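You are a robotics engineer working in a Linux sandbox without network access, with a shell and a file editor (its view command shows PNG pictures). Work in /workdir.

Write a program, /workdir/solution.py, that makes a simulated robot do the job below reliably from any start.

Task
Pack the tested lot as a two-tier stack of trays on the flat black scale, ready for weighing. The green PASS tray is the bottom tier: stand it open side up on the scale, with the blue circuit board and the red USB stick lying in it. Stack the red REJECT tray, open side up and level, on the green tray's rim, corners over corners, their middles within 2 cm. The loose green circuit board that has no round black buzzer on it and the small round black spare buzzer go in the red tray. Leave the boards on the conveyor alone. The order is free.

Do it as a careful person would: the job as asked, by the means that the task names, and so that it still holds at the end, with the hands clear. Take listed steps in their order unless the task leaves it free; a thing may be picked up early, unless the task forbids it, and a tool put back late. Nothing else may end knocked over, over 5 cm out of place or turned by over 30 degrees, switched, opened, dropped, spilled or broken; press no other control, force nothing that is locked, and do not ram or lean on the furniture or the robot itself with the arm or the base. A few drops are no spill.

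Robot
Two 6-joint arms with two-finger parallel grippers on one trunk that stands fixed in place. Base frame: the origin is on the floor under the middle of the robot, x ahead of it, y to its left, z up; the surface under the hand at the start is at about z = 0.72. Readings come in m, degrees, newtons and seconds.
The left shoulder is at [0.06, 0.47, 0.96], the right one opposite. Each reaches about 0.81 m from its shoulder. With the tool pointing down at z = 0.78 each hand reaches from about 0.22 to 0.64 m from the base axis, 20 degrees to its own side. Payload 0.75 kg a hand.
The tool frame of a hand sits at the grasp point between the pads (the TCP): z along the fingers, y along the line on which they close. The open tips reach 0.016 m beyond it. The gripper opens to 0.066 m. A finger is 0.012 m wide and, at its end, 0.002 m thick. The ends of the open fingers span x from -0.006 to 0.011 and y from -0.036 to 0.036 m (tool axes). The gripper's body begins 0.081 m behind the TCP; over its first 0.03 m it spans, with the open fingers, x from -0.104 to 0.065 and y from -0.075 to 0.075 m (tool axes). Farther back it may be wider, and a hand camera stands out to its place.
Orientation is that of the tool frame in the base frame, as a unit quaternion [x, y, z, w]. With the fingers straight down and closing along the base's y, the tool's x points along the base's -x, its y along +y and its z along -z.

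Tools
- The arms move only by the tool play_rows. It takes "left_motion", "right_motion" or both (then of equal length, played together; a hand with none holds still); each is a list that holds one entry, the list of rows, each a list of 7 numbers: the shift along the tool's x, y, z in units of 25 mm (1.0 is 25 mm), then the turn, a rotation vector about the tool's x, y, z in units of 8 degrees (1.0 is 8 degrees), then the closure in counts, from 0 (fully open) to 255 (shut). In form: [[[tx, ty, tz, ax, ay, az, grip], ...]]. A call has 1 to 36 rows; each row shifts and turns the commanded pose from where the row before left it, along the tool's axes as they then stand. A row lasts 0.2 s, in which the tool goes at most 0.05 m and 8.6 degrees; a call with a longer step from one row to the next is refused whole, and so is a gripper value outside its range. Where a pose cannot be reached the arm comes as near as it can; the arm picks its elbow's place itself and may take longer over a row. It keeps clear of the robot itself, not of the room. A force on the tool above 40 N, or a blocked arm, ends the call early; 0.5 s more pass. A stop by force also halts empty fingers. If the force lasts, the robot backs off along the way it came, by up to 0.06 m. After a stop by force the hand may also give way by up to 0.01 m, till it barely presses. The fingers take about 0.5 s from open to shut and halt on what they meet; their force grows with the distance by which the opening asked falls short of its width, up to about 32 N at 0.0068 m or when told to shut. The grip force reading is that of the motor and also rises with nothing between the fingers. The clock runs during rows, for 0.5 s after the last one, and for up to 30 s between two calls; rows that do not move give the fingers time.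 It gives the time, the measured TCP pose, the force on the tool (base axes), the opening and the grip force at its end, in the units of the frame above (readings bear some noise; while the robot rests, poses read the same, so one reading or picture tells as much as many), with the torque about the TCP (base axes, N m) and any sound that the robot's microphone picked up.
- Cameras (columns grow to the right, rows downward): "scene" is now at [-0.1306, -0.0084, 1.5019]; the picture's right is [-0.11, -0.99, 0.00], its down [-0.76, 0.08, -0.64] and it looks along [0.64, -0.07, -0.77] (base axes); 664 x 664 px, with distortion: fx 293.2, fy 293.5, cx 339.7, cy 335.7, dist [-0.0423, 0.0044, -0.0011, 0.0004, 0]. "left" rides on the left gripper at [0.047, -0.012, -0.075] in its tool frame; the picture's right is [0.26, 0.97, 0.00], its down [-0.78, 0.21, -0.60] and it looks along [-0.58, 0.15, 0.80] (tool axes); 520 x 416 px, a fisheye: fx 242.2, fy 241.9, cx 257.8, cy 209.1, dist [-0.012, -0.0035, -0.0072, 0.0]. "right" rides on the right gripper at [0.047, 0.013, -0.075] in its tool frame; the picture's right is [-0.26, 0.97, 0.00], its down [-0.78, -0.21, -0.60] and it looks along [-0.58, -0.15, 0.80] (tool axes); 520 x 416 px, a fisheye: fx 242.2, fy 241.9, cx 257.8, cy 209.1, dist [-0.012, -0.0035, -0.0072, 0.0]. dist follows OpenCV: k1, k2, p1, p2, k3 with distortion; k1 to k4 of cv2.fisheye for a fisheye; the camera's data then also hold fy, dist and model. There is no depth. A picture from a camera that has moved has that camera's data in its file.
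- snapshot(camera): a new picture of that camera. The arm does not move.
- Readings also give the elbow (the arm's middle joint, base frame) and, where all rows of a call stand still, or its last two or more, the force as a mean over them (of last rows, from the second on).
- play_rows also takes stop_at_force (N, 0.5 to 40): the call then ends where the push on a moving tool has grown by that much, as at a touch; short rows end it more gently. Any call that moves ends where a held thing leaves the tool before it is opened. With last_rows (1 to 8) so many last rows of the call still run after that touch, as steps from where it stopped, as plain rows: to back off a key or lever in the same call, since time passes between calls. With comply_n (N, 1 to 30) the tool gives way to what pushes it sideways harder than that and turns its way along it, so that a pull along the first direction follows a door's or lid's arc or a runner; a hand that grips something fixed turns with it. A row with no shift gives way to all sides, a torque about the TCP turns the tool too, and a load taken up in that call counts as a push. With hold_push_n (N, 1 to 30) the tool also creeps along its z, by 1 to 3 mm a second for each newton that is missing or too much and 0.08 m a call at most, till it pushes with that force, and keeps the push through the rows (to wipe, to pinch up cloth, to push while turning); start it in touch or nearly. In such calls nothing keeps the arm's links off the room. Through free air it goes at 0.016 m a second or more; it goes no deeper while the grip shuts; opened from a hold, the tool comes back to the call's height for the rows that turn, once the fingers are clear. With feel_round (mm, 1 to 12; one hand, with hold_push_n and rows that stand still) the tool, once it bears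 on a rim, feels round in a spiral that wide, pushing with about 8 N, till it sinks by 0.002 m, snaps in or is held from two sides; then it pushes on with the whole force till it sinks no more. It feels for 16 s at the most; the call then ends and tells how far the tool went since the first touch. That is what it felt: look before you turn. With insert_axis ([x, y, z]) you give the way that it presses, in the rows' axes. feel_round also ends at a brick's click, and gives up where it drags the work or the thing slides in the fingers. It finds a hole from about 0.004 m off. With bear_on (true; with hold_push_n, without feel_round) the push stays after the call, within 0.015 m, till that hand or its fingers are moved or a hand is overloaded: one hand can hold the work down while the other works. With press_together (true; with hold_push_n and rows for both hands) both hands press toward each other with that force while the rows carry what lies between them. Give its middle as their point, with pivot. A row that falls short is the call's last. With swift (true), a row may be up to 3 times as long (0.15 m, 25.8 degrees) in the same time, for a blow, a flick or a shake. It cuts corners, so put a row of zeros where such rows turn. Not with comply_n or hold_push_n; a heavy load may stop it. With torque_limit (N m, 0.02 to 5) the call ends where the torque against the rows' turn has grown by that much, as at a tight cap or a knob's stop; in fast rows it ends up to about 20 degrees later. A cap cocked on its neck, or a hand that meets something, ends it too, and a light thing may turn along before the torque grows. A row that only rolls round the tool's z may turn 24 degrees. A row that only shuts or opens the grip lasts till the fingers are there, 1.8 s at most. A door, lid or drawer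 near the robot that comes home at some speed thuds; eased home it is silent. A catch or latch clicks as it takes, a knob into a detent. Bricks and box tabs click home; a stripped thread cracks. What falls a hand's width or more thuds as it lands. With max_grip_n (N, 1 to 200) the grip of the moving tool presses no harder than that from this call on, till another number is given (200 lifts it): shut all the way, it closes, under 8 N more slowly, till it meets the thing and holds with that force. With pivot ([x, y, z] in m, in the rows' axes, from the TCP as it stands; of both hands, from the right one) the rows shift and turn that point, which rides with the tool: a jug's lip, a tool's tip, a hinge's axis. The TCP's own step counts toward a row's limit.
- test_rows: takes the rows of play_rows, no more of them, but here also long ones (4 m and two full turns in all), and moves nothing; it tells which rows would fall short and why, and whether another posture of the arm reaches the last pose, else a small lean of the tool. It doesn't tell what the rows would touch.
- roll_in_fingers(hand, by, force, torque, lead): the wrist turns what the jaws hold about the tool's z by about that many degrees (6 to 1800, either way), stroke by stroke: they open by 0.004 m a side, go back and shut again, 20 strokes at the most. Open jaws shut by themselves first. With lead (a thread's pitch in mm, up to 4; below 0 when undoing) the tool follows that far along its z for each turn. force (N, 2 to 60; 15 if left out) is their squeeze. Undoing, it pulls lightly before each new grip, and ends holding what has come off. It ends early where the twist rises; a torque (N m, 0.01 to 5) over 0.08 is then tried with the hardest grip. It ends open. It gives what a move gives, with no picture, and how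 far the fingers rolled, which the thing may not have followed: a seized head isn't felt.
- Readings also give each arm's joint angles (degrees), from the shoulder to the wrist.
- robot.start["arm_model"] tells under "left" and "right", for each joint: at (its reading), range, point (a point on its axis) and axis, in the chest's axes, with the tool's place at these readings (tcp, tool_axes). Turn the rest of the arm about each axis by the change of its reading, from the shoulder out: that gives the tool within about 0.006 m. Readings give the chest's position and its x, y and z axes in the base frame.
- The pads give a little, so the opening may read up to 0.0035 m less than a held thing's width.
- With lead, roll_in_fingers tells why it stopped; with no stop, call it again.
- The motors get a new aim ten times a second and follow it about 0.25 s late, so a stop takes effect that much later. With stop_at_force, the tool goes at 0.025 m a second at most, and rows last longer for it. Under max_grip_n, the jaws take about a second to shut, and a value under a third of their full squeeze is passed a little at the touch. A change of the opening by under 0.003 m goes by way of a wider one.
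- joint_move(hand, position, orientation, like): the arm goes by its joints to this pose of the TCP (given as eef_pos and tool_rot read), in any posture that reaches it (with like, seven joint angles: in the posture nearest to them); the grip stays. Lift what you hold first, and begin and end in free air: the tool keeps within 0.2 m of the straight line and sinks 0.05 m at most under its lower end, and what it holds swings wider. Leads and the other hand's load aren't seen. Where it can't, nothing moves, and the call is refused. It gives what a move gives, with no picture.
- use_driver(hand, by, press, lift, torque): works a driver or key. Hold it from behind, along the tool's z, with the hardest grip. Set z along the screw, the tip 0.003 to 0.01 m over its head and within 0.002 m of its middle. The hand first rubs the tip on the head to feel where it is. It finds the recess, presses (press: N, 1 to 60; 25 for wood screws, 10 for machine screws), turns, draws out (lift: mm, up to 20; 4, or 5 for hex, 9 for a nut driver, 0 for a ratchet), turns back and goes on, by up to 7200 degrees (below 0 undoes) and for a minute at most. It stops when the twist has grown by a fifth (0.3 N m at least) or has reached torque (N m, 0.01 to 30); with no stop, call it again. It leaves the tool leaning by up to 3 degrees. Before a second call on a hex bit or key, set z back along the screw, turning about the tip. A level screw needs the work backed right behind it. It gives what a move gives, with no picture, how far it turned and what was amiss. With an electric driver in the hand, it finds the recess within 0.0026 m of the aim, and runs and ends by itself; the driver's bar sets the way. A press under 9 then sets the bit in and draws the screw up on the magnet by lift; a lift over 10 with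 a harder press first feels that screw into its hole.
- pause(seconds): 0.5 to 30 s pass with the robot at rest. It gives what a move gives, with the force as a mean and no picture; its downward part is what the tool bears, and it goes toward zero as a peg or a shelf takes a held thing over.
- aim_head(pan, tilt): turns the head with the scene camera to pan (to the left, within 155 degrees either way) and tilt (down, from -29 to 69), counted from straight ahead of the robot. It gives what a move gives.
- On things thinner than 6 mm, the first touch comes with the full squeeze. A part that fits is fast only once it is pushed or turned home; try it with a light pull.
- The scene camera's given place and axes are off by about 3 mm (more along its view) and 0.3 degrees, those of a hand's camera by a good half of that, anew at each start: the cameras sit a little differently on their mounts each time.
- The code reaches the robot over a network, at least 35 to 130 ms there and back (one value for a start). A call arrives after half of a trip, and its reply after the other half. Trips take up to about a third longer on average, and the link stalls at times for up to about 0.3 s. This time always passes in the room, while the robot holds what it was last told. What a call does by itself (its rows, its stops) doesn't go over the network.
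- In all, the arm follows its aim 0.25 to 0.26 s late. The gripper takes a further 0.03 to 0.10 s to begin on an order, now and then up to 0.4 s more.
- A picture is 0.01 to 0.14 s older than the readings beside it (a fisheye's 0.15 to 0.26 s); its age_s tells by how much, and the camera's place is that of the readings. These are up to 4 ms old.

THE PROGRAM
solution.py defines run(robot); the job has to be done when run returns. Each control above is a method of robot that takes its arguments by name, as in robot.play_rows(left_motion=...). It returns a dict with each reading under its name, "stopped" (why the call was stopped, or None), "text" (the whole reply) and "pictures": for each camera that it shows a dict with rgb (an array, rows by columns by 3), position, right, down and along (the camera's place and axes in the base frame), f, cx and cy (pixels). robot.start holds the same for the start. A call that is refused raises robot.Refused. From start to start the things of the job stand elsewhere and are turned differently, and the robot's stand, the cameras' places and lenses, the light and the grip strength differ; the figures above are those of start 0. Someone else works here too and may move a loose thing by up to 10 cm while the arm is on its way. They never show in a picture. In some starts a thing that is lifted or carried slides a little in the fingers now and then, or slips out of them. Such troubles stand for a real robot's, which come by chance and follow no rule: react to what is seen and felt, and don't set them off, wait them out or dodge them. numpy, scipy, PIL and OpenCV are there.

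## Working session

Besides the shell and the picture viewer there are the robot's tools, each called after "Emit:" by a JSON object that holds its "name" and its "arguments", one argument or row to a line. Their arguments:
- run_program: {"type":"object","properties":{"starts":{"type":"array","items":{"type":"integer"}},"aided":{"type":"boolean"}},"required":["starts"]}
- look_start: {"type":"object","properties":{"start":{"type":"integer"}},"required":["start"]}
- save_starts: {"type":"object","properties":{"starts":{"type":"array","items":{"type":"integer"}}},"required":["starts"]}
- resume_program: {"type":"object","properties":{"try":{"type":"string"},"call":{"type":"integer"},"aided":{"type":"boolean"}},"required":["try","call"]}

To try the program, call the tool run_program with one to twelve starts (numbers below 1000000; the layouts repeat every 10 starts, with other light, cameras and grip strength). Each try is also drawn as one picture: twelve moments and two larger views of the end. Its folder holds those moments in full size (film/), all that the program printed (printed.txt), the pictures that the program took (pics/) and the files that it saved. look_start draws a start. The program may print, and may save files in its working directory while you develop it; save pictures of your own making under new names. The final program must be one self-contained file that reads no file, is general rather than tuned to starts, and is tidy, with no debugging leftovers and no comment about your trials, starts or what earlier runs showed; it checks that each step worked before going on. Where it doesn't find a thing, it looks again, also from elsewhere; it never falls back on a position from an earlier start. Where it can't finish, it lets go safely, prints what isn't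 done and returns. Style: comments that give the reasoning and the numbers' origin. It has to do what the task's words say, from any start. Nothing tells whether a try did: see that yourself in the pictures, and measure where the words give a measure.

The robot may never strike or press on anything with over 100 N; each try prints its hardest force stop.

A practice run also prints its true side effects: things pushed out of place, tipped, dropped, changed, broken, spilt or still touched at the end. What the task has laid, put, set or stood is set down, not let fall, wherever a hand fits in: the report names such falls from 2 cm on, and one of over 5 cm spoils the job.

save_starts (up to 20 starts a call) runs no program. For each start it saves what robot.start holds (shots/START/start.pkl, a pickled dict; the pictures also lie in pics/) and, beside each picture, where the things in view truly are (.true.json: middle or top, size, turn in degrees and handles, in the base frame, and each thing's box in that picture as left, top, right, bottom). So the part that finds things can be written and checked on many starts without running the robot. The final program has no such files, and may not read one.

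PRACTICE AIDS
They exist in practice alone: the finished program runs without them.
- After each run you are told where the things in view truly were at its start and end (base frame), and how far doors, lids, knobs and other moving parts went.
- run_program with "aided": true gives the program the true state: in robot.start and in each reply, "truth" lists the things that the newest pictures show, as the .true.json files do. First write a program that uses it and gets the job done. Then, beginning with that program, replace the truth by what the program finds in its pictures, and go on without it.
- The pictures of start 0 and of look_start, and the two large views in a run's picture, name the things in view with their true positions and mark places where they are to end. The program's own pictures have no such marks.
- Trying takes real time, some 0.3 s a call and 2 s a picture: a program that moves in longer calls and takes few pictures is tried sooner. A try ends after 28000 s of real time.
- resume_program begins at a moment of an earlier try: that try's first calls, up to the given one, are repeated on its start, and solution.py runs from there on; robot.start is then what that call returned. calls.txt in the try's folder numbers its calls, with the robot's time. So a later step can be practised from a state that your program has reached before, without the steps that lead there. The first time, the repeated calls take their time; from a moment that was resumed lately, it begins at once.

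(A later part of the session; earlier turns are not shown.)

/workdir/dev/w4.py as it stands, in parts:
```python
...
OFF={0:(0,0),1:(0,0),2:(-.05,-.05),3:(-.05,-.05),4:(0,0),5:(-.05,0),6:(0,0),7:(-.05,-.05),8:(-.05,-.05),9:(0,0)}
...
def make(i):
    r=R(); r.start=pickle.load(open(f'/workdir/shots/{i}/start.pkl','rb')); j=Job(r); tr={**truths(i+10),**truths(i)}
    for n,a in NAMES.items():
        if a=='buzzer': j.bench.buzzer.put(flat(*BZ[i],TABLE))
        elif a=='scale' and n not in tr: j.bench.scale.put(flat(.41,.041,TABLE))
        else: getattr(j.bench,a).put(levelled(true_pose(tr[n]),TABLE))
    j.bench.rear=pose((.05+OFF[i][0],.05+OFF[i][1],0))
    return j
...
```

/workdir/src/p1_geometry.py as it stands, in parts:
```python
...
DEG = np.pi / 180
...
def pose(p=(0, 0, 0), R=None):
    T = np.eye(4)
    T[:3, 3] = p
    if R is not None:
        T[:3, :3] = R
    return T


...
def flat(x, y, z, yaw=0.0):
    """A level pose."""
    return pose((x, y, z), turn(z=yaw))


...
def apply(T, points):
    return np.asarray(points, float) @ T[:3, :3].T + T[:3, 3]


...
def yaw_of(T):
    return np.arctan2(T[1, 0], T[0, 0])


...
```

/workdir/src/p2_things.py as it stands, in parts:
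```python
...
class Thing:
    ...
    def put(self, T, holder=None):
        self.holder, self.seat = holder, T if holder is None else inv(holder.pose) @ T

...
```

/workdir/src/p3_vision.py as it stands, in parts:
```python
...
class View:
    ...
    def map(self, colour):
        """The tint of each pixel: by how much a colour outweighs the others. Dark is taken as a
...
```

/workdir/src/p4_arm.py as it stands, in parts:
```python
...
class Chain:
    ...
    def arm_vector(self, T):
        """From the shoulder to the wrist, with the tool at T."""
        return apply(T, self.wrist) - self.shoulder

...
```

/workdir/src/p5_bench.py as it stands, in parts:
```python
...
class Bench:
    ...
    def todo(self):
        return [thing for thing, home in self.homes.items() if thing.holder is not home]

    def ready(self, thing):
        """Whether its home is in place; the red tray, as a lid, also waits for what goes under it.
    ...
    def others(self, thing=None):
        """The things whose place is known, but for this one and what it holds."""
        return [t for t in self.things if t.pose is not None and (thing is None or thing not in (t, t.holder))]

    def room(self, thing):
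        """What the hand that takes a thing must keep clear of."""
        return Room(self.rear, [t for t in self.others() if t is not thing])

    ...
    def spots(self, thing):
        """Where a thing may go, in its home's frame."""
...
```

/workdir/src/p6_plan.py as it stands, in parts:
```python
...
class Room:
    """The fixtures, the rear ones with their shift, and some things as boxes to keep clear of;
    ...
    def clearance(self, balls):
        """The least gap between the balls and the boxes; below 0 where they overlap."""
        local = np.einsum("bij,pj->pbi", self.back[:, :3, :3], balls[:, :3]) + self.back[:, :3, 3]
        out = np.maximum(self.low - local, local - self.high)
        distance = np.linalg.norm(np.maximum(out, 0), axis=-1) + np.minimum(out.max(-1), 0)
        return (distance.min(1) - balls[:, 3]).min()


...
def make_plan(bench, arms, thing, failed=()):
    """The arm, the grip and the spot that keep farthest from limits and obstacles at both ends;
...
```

View /workdir/v/b.png

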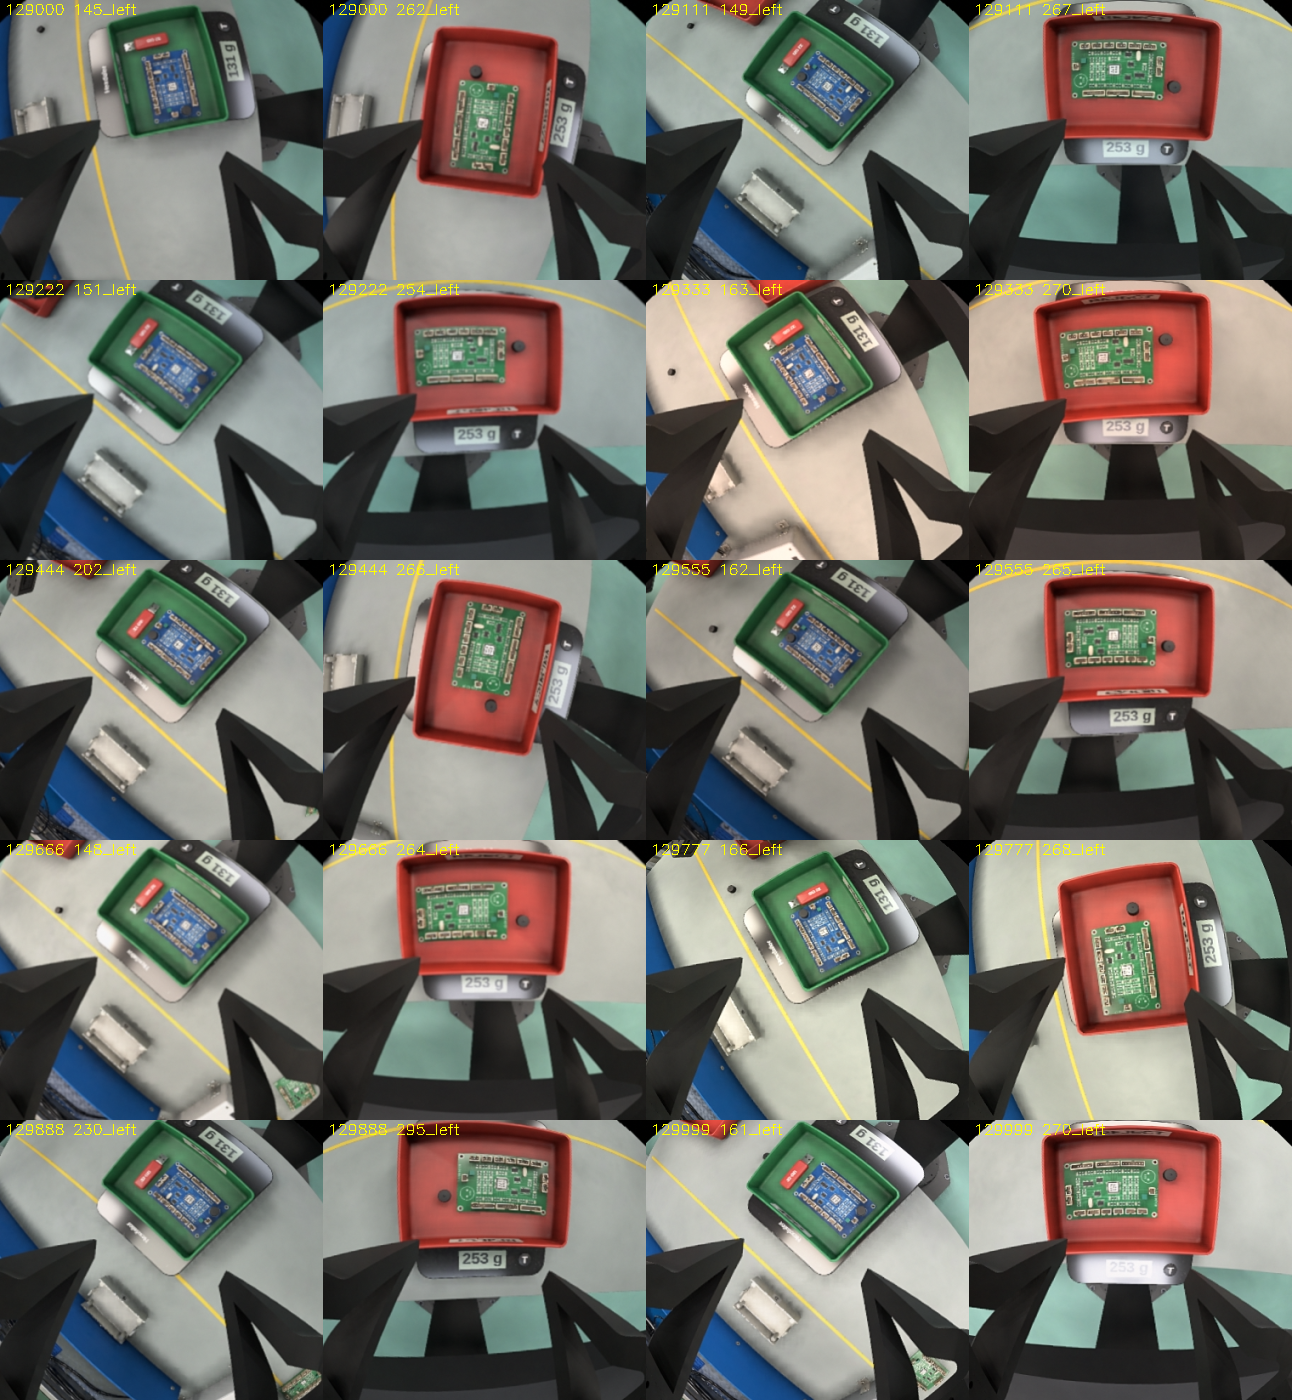

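View /workdir/v/a.png

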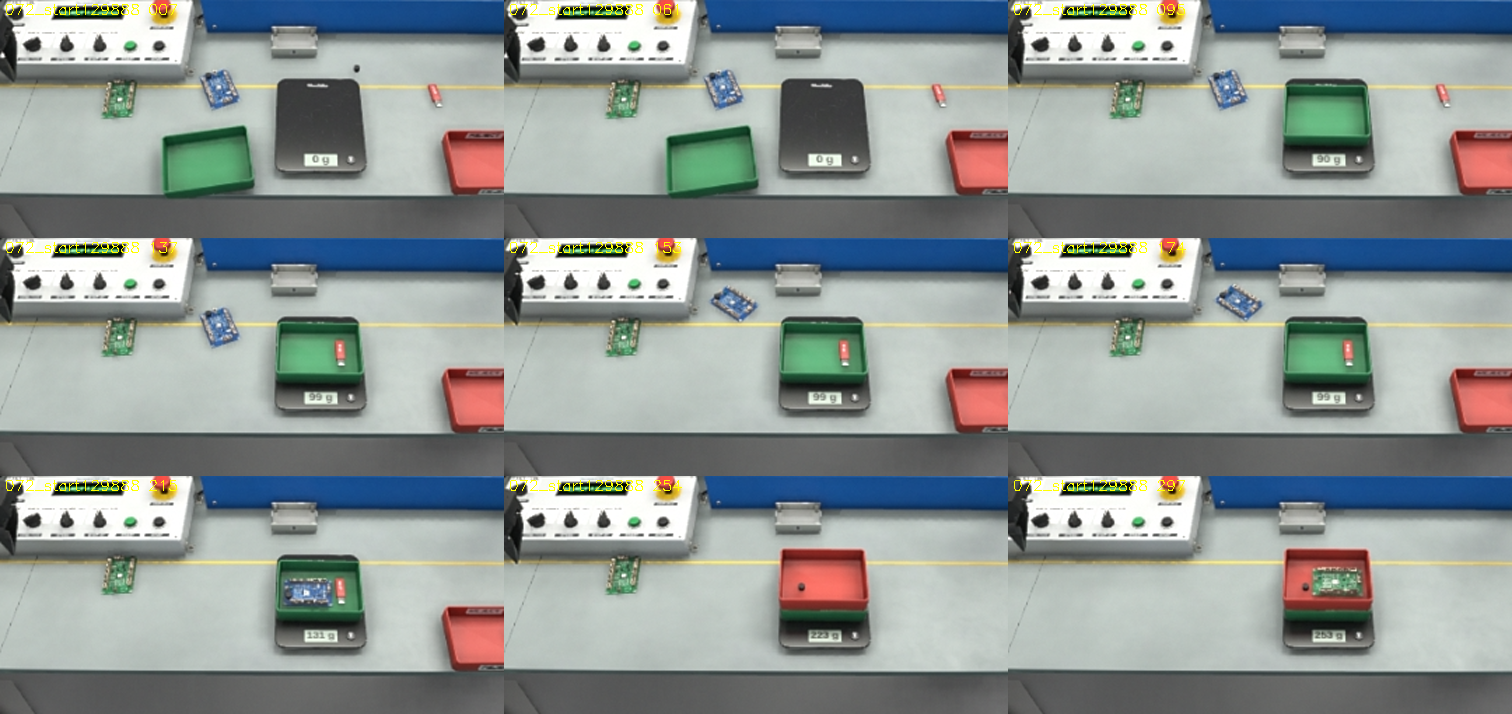

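```bash
cd /workdir && cat src/p6_plan.py; cat dev/w4.py; sed -n '/def run(self, angles/,$p' src/p4_arm.py; sed -n '1,/^class Arm/p' src/p4_arm.py | sed -n '/def angles/,$p'
```

```text
# ---------------------------------------------------------------- planning
# Costs are squares of a shortfall over its scale, so that about 1 means "worth avoiding".

LOOK_HEIGHT = 90 * MM  # from this far over its grip a part shows whole between the open fingers


class Room:
    """The fixtures, the rear ones with their shift, and some things as boxes to keep clear of;
    solid counts a tray's inside too."""

    def __init__(self, shift, things, solid=False):
        boxes = [(np.eye(4), *fixture) for fixture in NEAR] + [(inv(shift), *fixture) for fixture in REAR]
        for thing in things:
            boxes += [(inv(thing.pose), *b) for b in (Thing.blocks(thing) if solid else thing.blocks())]
        self.back, self.low, self.high = (np.array(column) for column in zip(*boxes))

    def clearance(self, balls):
        """The least gap between the balls and the boxes; below 0 where they overlap."""
        local = np.einsum("bij,pj->pbi", self.back[:, :3, :3], balls[:, :3]) + self.back[:, :3, 3]
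        out = np.maximum(self.low - local, local - self.high)
        distance = np.linalg.norm(np.maximum(out, 0), axis=-1) + np.minimum(out.max(-1), 0)
        return (distance.min(1) - balls[:, 3]).min()


class Plan:
    """Which arm takes a thing, by which grip (the hand in the thing's frame), and to which spot."""

    def __init__(self, arm, thing, grip, opening, home, spot):
        self.arm, self.thing, self.grip, self.opening, self.home, self.spot = arm, thing, grip, opening, home, spot

    @property
    def target(self):
        return self.home.pose @ self.spot

    @property
    def held(self):
        """Where the thing is while the hand holds it."""
        return self.arm.hand @ inv(self.grip)


def awkwardness(arm, T, gap, room, lift):
    """The cost of having the hand at T and at lift over it, and the joint angles at T.
    These are None where it cannot be done."""
    q, over = arm.angles(T), raised(T, lift)
    high = None if q is None else arm.chain.angles(arm.as_read(over), q)
    if high is None:
        return np.inf, None
    balls = arm.balls(T, q, gap)
    fingers, body = balls[balls[:, 3] <= 10 * MM], balls[balls[:, 3] > 10 * MM]
    clear = min(room.clearance(balls), room.clearance(arm.balls(over, high, FULL_GAP)),
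                (body[:, 2] - body[:, 3]).min() - TABLE - 10 * MM)
    # The balls stand out from the body by about 10 mm, and from the fingers by 2 mm.
    if clear < -10 * MM or room.clearance(fingers) < -2 * MM:
        return np.inf, None
    strain = max(arm.chain.strain(arm.as_read(T), q), arm.chain.strain(arm.as_read(over), high))
    return strain + (max(15 * MM - clear, 0) / (5 * MM)) ** 2, q


def make_plan(bench, arms, thing, failed=()):
    """The arm, the grip and the spot that keep farthest from limits and obstacles at both ends;
    None if there are none. Upright grips come first, and grips unlike those that have failed."""
    home, room, picks, plans = bench.homes[thing], bench.room(thing), [], []
    for arm, grip, opening in itertools.product(arms, thing.grips(), thing.openings):
        cost, q = awkwardness(arm, thing.pose @ grip, opening, room, LOOK_HEIGHT)
        if q is not None:
            lean, roll = np.arccos(-grip[2, 2]), abs(grip[2, 1])
            cost += (lean / (14 * DEG)) ** 2 + (roll / (6 * DEG)) ** 2 + (thing.openings[0] - opening) / (2 * MM)
            cost += 3 * sum(old is not None and old.arm is arm and old.thing is thing and
                            np.linalg.norm(minus(old.grip, grip)[3:]) < 40 * DEG for old in failed)
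            picks.append((cost, arm, grip, opening, q))

    for cost, arm, grip, opening, q in sorted(picks, key=lambda pick: pick[0]):
        if len(plans) > 5 and cost > sorted(p[0] for p in plans)[5]:
            break  # the far end only adds to a cost, so no later grip gets among the best six
        for spot in bench.spots(thing):
            final = home.pose @ spot @ grip
            # There the fingers are a little open, and come from over a tray's rim.
            extra, end = awkwardness(arm, final, thing.thickness[1] + 4 * MM, room, 70 * MM)
            if thing is bench.red:
                # Held by the wall on its own side, 78 mm out, it leaves the other hand room to watch.
                extra += (78 * MM - (final - home.pose)[1, 3] * np.sign(arm.chain.shoulder[1])) / (15 * MM)
            if end is not None:
                winding = 0.4 * abs(end[5] - q[5]) + 0.1 * abs(q[5])
                plans.append((cost + extra + winding, Plan(arm, thing, grip, opening, home, spot), q))

    ranked = sorted(plans, key=lambda p: p[0])
    return next((plan for _, plan, q in ranked if way(bench, plan, thing.pose, plan.target, q)), None)


def way(bench, plan, start, end, q):
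    """Hand poses that carry a thing from start to over end; None if the arm cannot follow them.
    It keeps 20 mm from what lies between, twice what a held part's height may be wrong by (measured),
    and goes no higher, so that a slip is only a short fall."""
    arm, thing, grip = plan.arm, plan.thing, plan.grip
    room = Room(bench.rear, bench.others(thing), solid=True)
    under = np.column_stack([thing.rim[0] - (0, 0, thing.sag), np.zeros(len(thing.rim[0]))])
    shape = np.vstack([under, [np.r_[apply(grip, b[:3]), b[3]] for b in hand_balls(thing.thickness[1])[:-2]]])
    for long_way in (False, True):  # the wrist's range may only allow the turn the other way round
        path = [levelled(start, TABLE)] + line(levelled(start, TABLE), levelled(end, TABLE), 22 * MM, long_way)
        lifts = np.full(len(path), 38 * MM)  # the least clears any part; 0.12 m clears the stack
        for i, T in enumerate(path):
            while lifts[i] < 0.12:
                clear = room.clearance(np.column_stack([apply(raised(T, lifts[i]), shape[:, :3]), shape[:, 3]]))
                if clear > 19 * MM:
                    break
                lifts[i] = min(lifts[i] + 20 * MM - clear, 0.12)
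        lifts[0] = max(lifts[0], start[2, 3] - TABLE)
        # The arm trails by a row (given), so a height is kept a step before and after, and then ramps off.
        steps = np.arange(len(path))
        lifts = (lifts - 18 * MM * np.maximum(np.abs(steps - steps[:, None]) - 1, 0)).max(1)
        path = [raised(T, lift) @ grip for T, lift in zip(path, lifts)]
        path = line(start @ grip, path[0], 12 * MM) + path[1:]
        if arm.chain.follow([arm.as_read(T) for T in path], q) is not None:
            return path
    return None


def vantage(bench, arm, eyes, aim, targets, like=None, beside=None):
    """A hand pose with the camera at one of eyes, best the first, that shows most of the targets.
    The hand stays turned much as in the pose like, and clear of the balls beside."""
    room, best = Room(bench.rear, bench.others(), solid=True), (np.inf, None)
    # The fingers fill the lower part of the picture, so the camera nods to put aim above its middle.
    for eye, spin, nod in itertools.product(eyes, np.arange(0, 360, 20) * DEG, np.array([10, 20, 30]) * DEG):
        along = (aim - eye) / np.linalg.norm(aim - eye)
        right = np.cross(along, (np.cos(spin), np.sin(spin), 0))
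        right /= np.linalg.norm(right)
        camera = pose(eye, np.column_stack([right, np.cross(along, right), along]) @ turn(x=-nod))
        T = camera @ inv(arm.mount)
        q = arm.angles(T)
        if q is None:
            continue
        view, balls = View(arm.lens, place=camera), arm.balls(T, q, FULL_GAP)
        view.blockers = [(T, solid) for solid in finger_solids(FULL_GAP, 5 * MM)]
        # The hand may not be corrected yet, which takes 30 mm off its room.
        clear = min(room.clearance(balls) - 30 * MM, np.inf if beside is None else between(balls, beside))
        cost = (30 * (1 - view.shows(targets).mean()) + np.linalg.norm(eye - eyes[0]) / (10 * MM)
                + arm.chain.strain(arm.as_read(T), q) + 0.3 * abs(q[5]) + (max(40 * MM - clear, 0) / (10 * MM)) ** 2)
        if like is not None:
            cost += np.linalg.norm(minus(T, like)[3:]) / (30 * DEG)
        if clear > 0 and cost < best[0]:
            best = cost, T
    if best[1] is None:
        raise Trouble("the %s hand cannot get a view" % arm.side)
    return best[1]
# offline: plans, carry heights and cramped flags for the ten layouts
from lib import *
import time
NAMES={'kitchen scale':'scale','pass tray':'green','reject tray':'red','circuit board':'blue','circuit board without a buzzer':'board','usb stick':'stick','spare buzzer':'buzzer'}
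OFF={0:(0,0),1:(0,0),2:(-.05,-.05),3:(-.05,-.05),4:(0,0),5:(-.05,0),6:(0,0),7:(-.05,-.05),8:(-.05,-.05),9:(0,0)}
BZ={0:(.612,-.239),1:(.465,-.251),2:(.565,-.17),3:(.562,-.117),4:(.55,-.109),5:(.45,-.24),6:(.526,-.144),7:(.462,-.26),8:(.537,-.135),9:(.401,-.111)}
class R: pass
def make(i):
    r=R(); r.start=pickle.load(open(f'/workdir/shots/{i}/start.pkl','rb')); j=Job(r); tr={**truths(i+10),**truths(i)}
    for n,a in NAMES.items():
        if a=='buzzer': j.bench.buzzer.put(flat(*BZ[i],TABLE))
        elif a=='scale' and n not in tr: j.bench.scale.put(flat(.41,.041,TABLE))
        else: getattr(j.bench,a).put(levelled(true_pose(tr[n]),TABLE))
    j.bench.rear=pose((.05+OFF[i][0],.05+OFF[i][1],0))
    return j
if __name__=='__main__':
  for i in range(10):
    j=make(i); b=j.bench; out=''; t0=time.time()
    while b.todo():
        t=next(t for t in b.todo() if b.ready(t)); p=make_plan(b,j.arms,t); path=way(b,p,t.pose,p.target,None)
        out+='| %s%s l%.0f end%.0f%s '%(t.name[0]+t.name.split()[-1][:2],p.arm.side[0],np.arcsin(-p.grip[2,0])/DEG,((path[-1]@inv(p.grip))-p.target)[2,3]*1000,' CR%.0f'%(j.leeway(p,.09)*1000) if j.cramped(p) else '')
        t.put(p.target,b.homes[t])
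    print(i,out,'%.0fs'%(time.time()-t0))
    def run(self, angles, free=True):
        """Go through these joint angles, each commanded ahead by its lag, and come to rest."""
        commands, before = [], self.q
        for q in angles:
            self.way = np.where(np.abs(q - before) > 0.02 * DEG, np.sign(q - before), self.way)
            if not free:
                # Near a touch the shoulder counts as going down: a change of its way moves the command by 2 cm.
                self.way[1] = 1
            commands.append(self.chain.forward(q - self.lag(q, self.way))[0])
            before = q
        self.play(commands, still=2)
        if free:
            # In free air what is left over is lag, and trims the next command; that of the other
            # way a little too, as a load adds to both. More than any lag means that the arm is caught.
            if np.abs(self.q - angles[-1]).max() > 4 * DEG:
                self.command = None
                raise Trouble("the %s arm did not get where it was sent" % self.side)
            self.trim += np.outer([1, 1], self.q - angles[-1]) * np.where([self.way > 0, self.way < 0], 1, 0.3)
            self.trim = np.clip(self.trim, -1.2 * DEG, 1.2 * DEG)

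    def trace(self, path, free=True):
        angles = self.chain.follow([self.as_read(T) for T in path], self.q)
        if angles is None:
            raise Trouble("the %s arm cannot reach far enough" % self.side)
        self.run(angles, free)

    def move(self, goal, step=20 * MM, free=True):
        """Go straight to goal. A step takes 0.2 s (given), so 20 mm is 0.1 m a second."""
        self.trace(line(self.hand, goal, step), free)

    def swing(self, goal):
        """Go to goal by the joints, which cannot leave the arm's reach on the way. The steps are
        two thirds of what a row allows, since the way bends."""
        q = self.angles(goal)
        if q is None:
            raise Trouble("the %s arm cannot reach far enough" % self.side)
        length = max(np.linalg.norm(goal[:3, 3] - self.hand[:3, 3]) / (33 * MM), np.abs(q - self.q).max() / (6 * DEG))
        self.run([self.q + (q - self.q) * k for k in eased(length)])

    def touch_down(self, goal, start, step=2.5 * MM, beyond=True):
        """Lower the hand to start over goal, and on in steps till it is held up, or is at goal
        and may not go beyond. Tells how far over goal it ends.

        The force reading is mostly friction, so the touch is told by the height: two steps bring
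        the hand down by less than one. At about 1 N a millimetre the soft arm then presses with a
        few newtons, and a command in the middle of the shoulder's friction takes those off. A joint
        may stick as long, and fingers that stop 5 mm early miss a flat part, so they take a third step."""
        self.move(raised(goal, start), 12 * MM)
        height, over = min(start, self.hand[2, 3] - goal[2, 3]), []
        while height > -35 * MM:  # the goal may be wrong by as much as a tray is high
            height -= step
            self.move(raised(goal, height), free=False)
            over.append(self.hand[2, 3] - goal[2, 3])
            n = 3 if self.grip < 255 and over[-1] > 5 * MM else 2
            if (len(over) > n and over[-1 - n] - over[-1] < 0.4 * n * step) or (not beyond and over[-1] < 1 * MM):
                pressing = self.command
                self.play([self.chain.forward(self.q - self.lag(self.q, np.array([0, -0.15, 0, 0, 0, 0])))[0]], still=1)
                if self.grip < 255 and self.hand[2, 3] - goal[2, 3] > over[-1] + 1.5 * MM:
                    self.play([pressing], still=2)  # that has lifted the open fingers off what they are to grip
                return over[-1]
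        raise Trouble("the %s hand met nothing where it should" % self.side)

    def set_gap(self, gap, squeeze=FULL_SQUEEZE):
        """Open the fingers, or with 0 shut them with at most that squeeze."""
        self.grip = int(np.clip(255 * (1 - gap / FULL_GAP), 0, 255))
        self.play([], still=2, max_grip_n=squeeze)
    def angles(self, T, near=None):
        """Joint angles for a pose (elbow up, wrist bent down), or None where it is out of reach."""
        v = self.arm_vector(T)
        if np.linalg.norm(v) > 0.603:  # upper arm and forearm make 0.606 m
            return None
        q = near
        if near is None:
            q = np.r_[np.arctan2(v[1], v[0]) * self.axes[0, 2], np.array([20, 95, 0, 65, 0]) * DEG]
            seed, J, _ = self.forward(q)
            q[5] = minus(T, seed)[3:] @ J[3:, 5]
        q, solved = self.solve(T, q)
        if near is None:
            q[5] = wrap(q[5])
        return q if solved and (q > self.low).all() and (q < self.high).all() else None

    def follow(self, path, q):
        """Joint angles along a path, going on from q; None if a part of it is out of reach."""
        angles = []
        for T in path:
            q = self.angles(T, q)
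            if q is None:
                return None
            angles.append(q)
        return angles

    def strain(self, T, q):
        """How near a pose lies to the ends of the arm's reach; 1 is worth avoiding. The length
        weighs most: beyond 0.59 m the joints' friction alone can read as the 40 N that end a call."""
        _, shoulder, elbow, _, bend, roll = q / DEG
        over = [(np.linalg.norm(self.arm_vector(T)) - 0.570) / 0.008,
                (shoulder - 62) / 2, (elbow - 145) / 6, (30 - bend) / 8, (abs(roll) - 140) / 10]
        return np.sum(np.maximum(over, 0) ** 2)


def eased(length):
    """Fractions of a way that is length steps long. They start and end gently, and as the middle
    ones are 1.3 times the mean, there are that many more of them."""
    n = int(np.ceil(1.3 * length + 1e-9))
    s = np.arange(1, n + 1) / n
    return s - 0.3 * np.sin(2 * np.pi * s) / (2 * np.pi)


def line(A, B, step, long_way=False):
    """Poses from A to B. The turn about the vertical is kept apart from the rest, so that what
    is held level stays level. A turn counts as the way that a point 0.22 m off, like the wrist, goes."""
    D = B[:3, :3] @ A[:3, :3].T
    yaw = np.arctan2(D[1, 0] - D[0, 1], D[0, 0] + D[1, 1])
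    rest = Rotation.from_matrix(turn(z=-yaw) @ D).as_rotvec()
    if long_way:
        yaw -= np.copysign(2 * np.pi, yaw)
    shift = B[:3, 3] - A[:3, 3]
    length = max(np.linalg.norm(shift), np.hypot(yaw, np.linalg.norm(rest)) * 0.22) / step
    return [pose(A[:3, 3] + shift * k, turn(z=yaw * k) @ turn(*rest * k) @ A[:3, :3]) for k in eased(length)]


def hand_balls(gap):
    """Balls (x, y, z, radius in the tool frame) that fill the fingers, the body (given), the
    camera (given) and, last, the two that fill the wrist."""
    half = gap / 2 / MM
    finger = [(x, half + r, z, r) for z, r, xs in [(14, 2, (-1, 8)), (5, 3, (-3, 9)), (-5, 4.5, (-4, 10)),
                                                   (-16, 6.5, (-6, 10)), (-30, 10, (-8, 10)), (-50, 15, (-12, 12))]
              for x in xs]
    body = [(x, y, -96, 15) for x in np.linspace(-89, 50, 7) for y in np.linspace(-60, 60, 6)]
    rest = [(47, 0, -80, 22), (0, 0, -150, 45), (0, 0, -200, 45)]
    return np.array(finger + [(x, -y, z, r) for x, y, z, r in finger] + body + rest) * MM


class Arm:
```

```bash
cd /workdir/dev && cat > x11.py <<'E'
from w4 import *
from multiprocessing import Pool
def moved(b,t,i,rng):
    P=t.pose; room=Room(b.rear,b.others(t),solid=True)
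    carrier=b.scale.pose[:3,3]+(0.22,0.05,0)
    for _ in range(200):
        a=rng.uniform(0,2*np.pi); d=rng.uniform(.04,.10)
        T=pose((d*np.cos(a),d*np.sin(a),0))@P@flat(0,0,0,rng.uniform(-45,45)*DEG)
        pts=apply(T,np.vstack([t.rim[0],t.rim[0]*.5]))+(0,0,.004)
        if room.clearance(np.column_stack([pts,np.zeros(len(pts))]))<.008: continue
        if (np.abs(pts-carrier)[:,:2]<(.035,.06)).all(1).any(): continue
        if T[0,3]<.34+OFF[i][0] or T[1,3]<-.42+OFF[i][1]: continue
        return T
def one(a):
    i,name,n=a; j=make(i); b=j.bench; rng=np.random.default_rng(i); want=getattr(b,name); out=[]
    while True:
        t=next(t for t in b.todo() if b.ready(t))
        if t is want: break
        t.put(b.homes[t].pose@b.spots(t)[0],b.homes[t])
    P=t.pose
    for k in range(n):
        t.put(P); T=moved(b,t,i,rng)
        if T is None: continue
        t.put(T); p=make_plan(b,j.arms,t)
        dist=min(np.linalg.norm((T[:3,3]-a.chain.shoulder)[:2]) for a in j.arms)
        L=np.nan if p is None else np.linalg.norm(p.arm.chain.arm_vector(T@p.grip))
        out.append((i,*T[:2,3],yaw_of(T)/DEG,dist,L))
    return out
if __name__=='__main__':
    np.set_printoptions(precision=3)
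    for name in sys.argv[2:]:
        with Pool(2) as p: a=np.array(sum(p.map(one,[(i,name,int(sys.argv[1])) for i in range(10)]),[]))
        bad=a[~(a[:,5]<.593)]
        print(name,len(a),'no plan',np.isnan(a[:,5]).sum(),'long',(a[:,5]>.593).sum()); print(bad,flush=True)
        np.save('cov_%s.npy'%name,a)
E
time OMP_NUM_THREADS=1 OPENBLAS_NUM_THREADS=1 timeout 240 python3 x11.py 10 blue stick board green red
```

```text
blue 100 no plan 2 long 0
[[ 0.     0.634  0.15  38.148  0.657    nan]
 [ 4.     0.57   0.143 57.006  0.606    nan]]
stick 100 no plan 0 long 0
[]
board 100 no plan 0 long 0
[]
green 99 no plan 0 long 0
[]
red 100 no plan 0 long 0
[]
real	2m16.918s
user	3m42.809s
sys	0m5.969s
```

```bash
cd /workdir; cmp solution.py dev/final_v9.py
```

```text
(no output)
```

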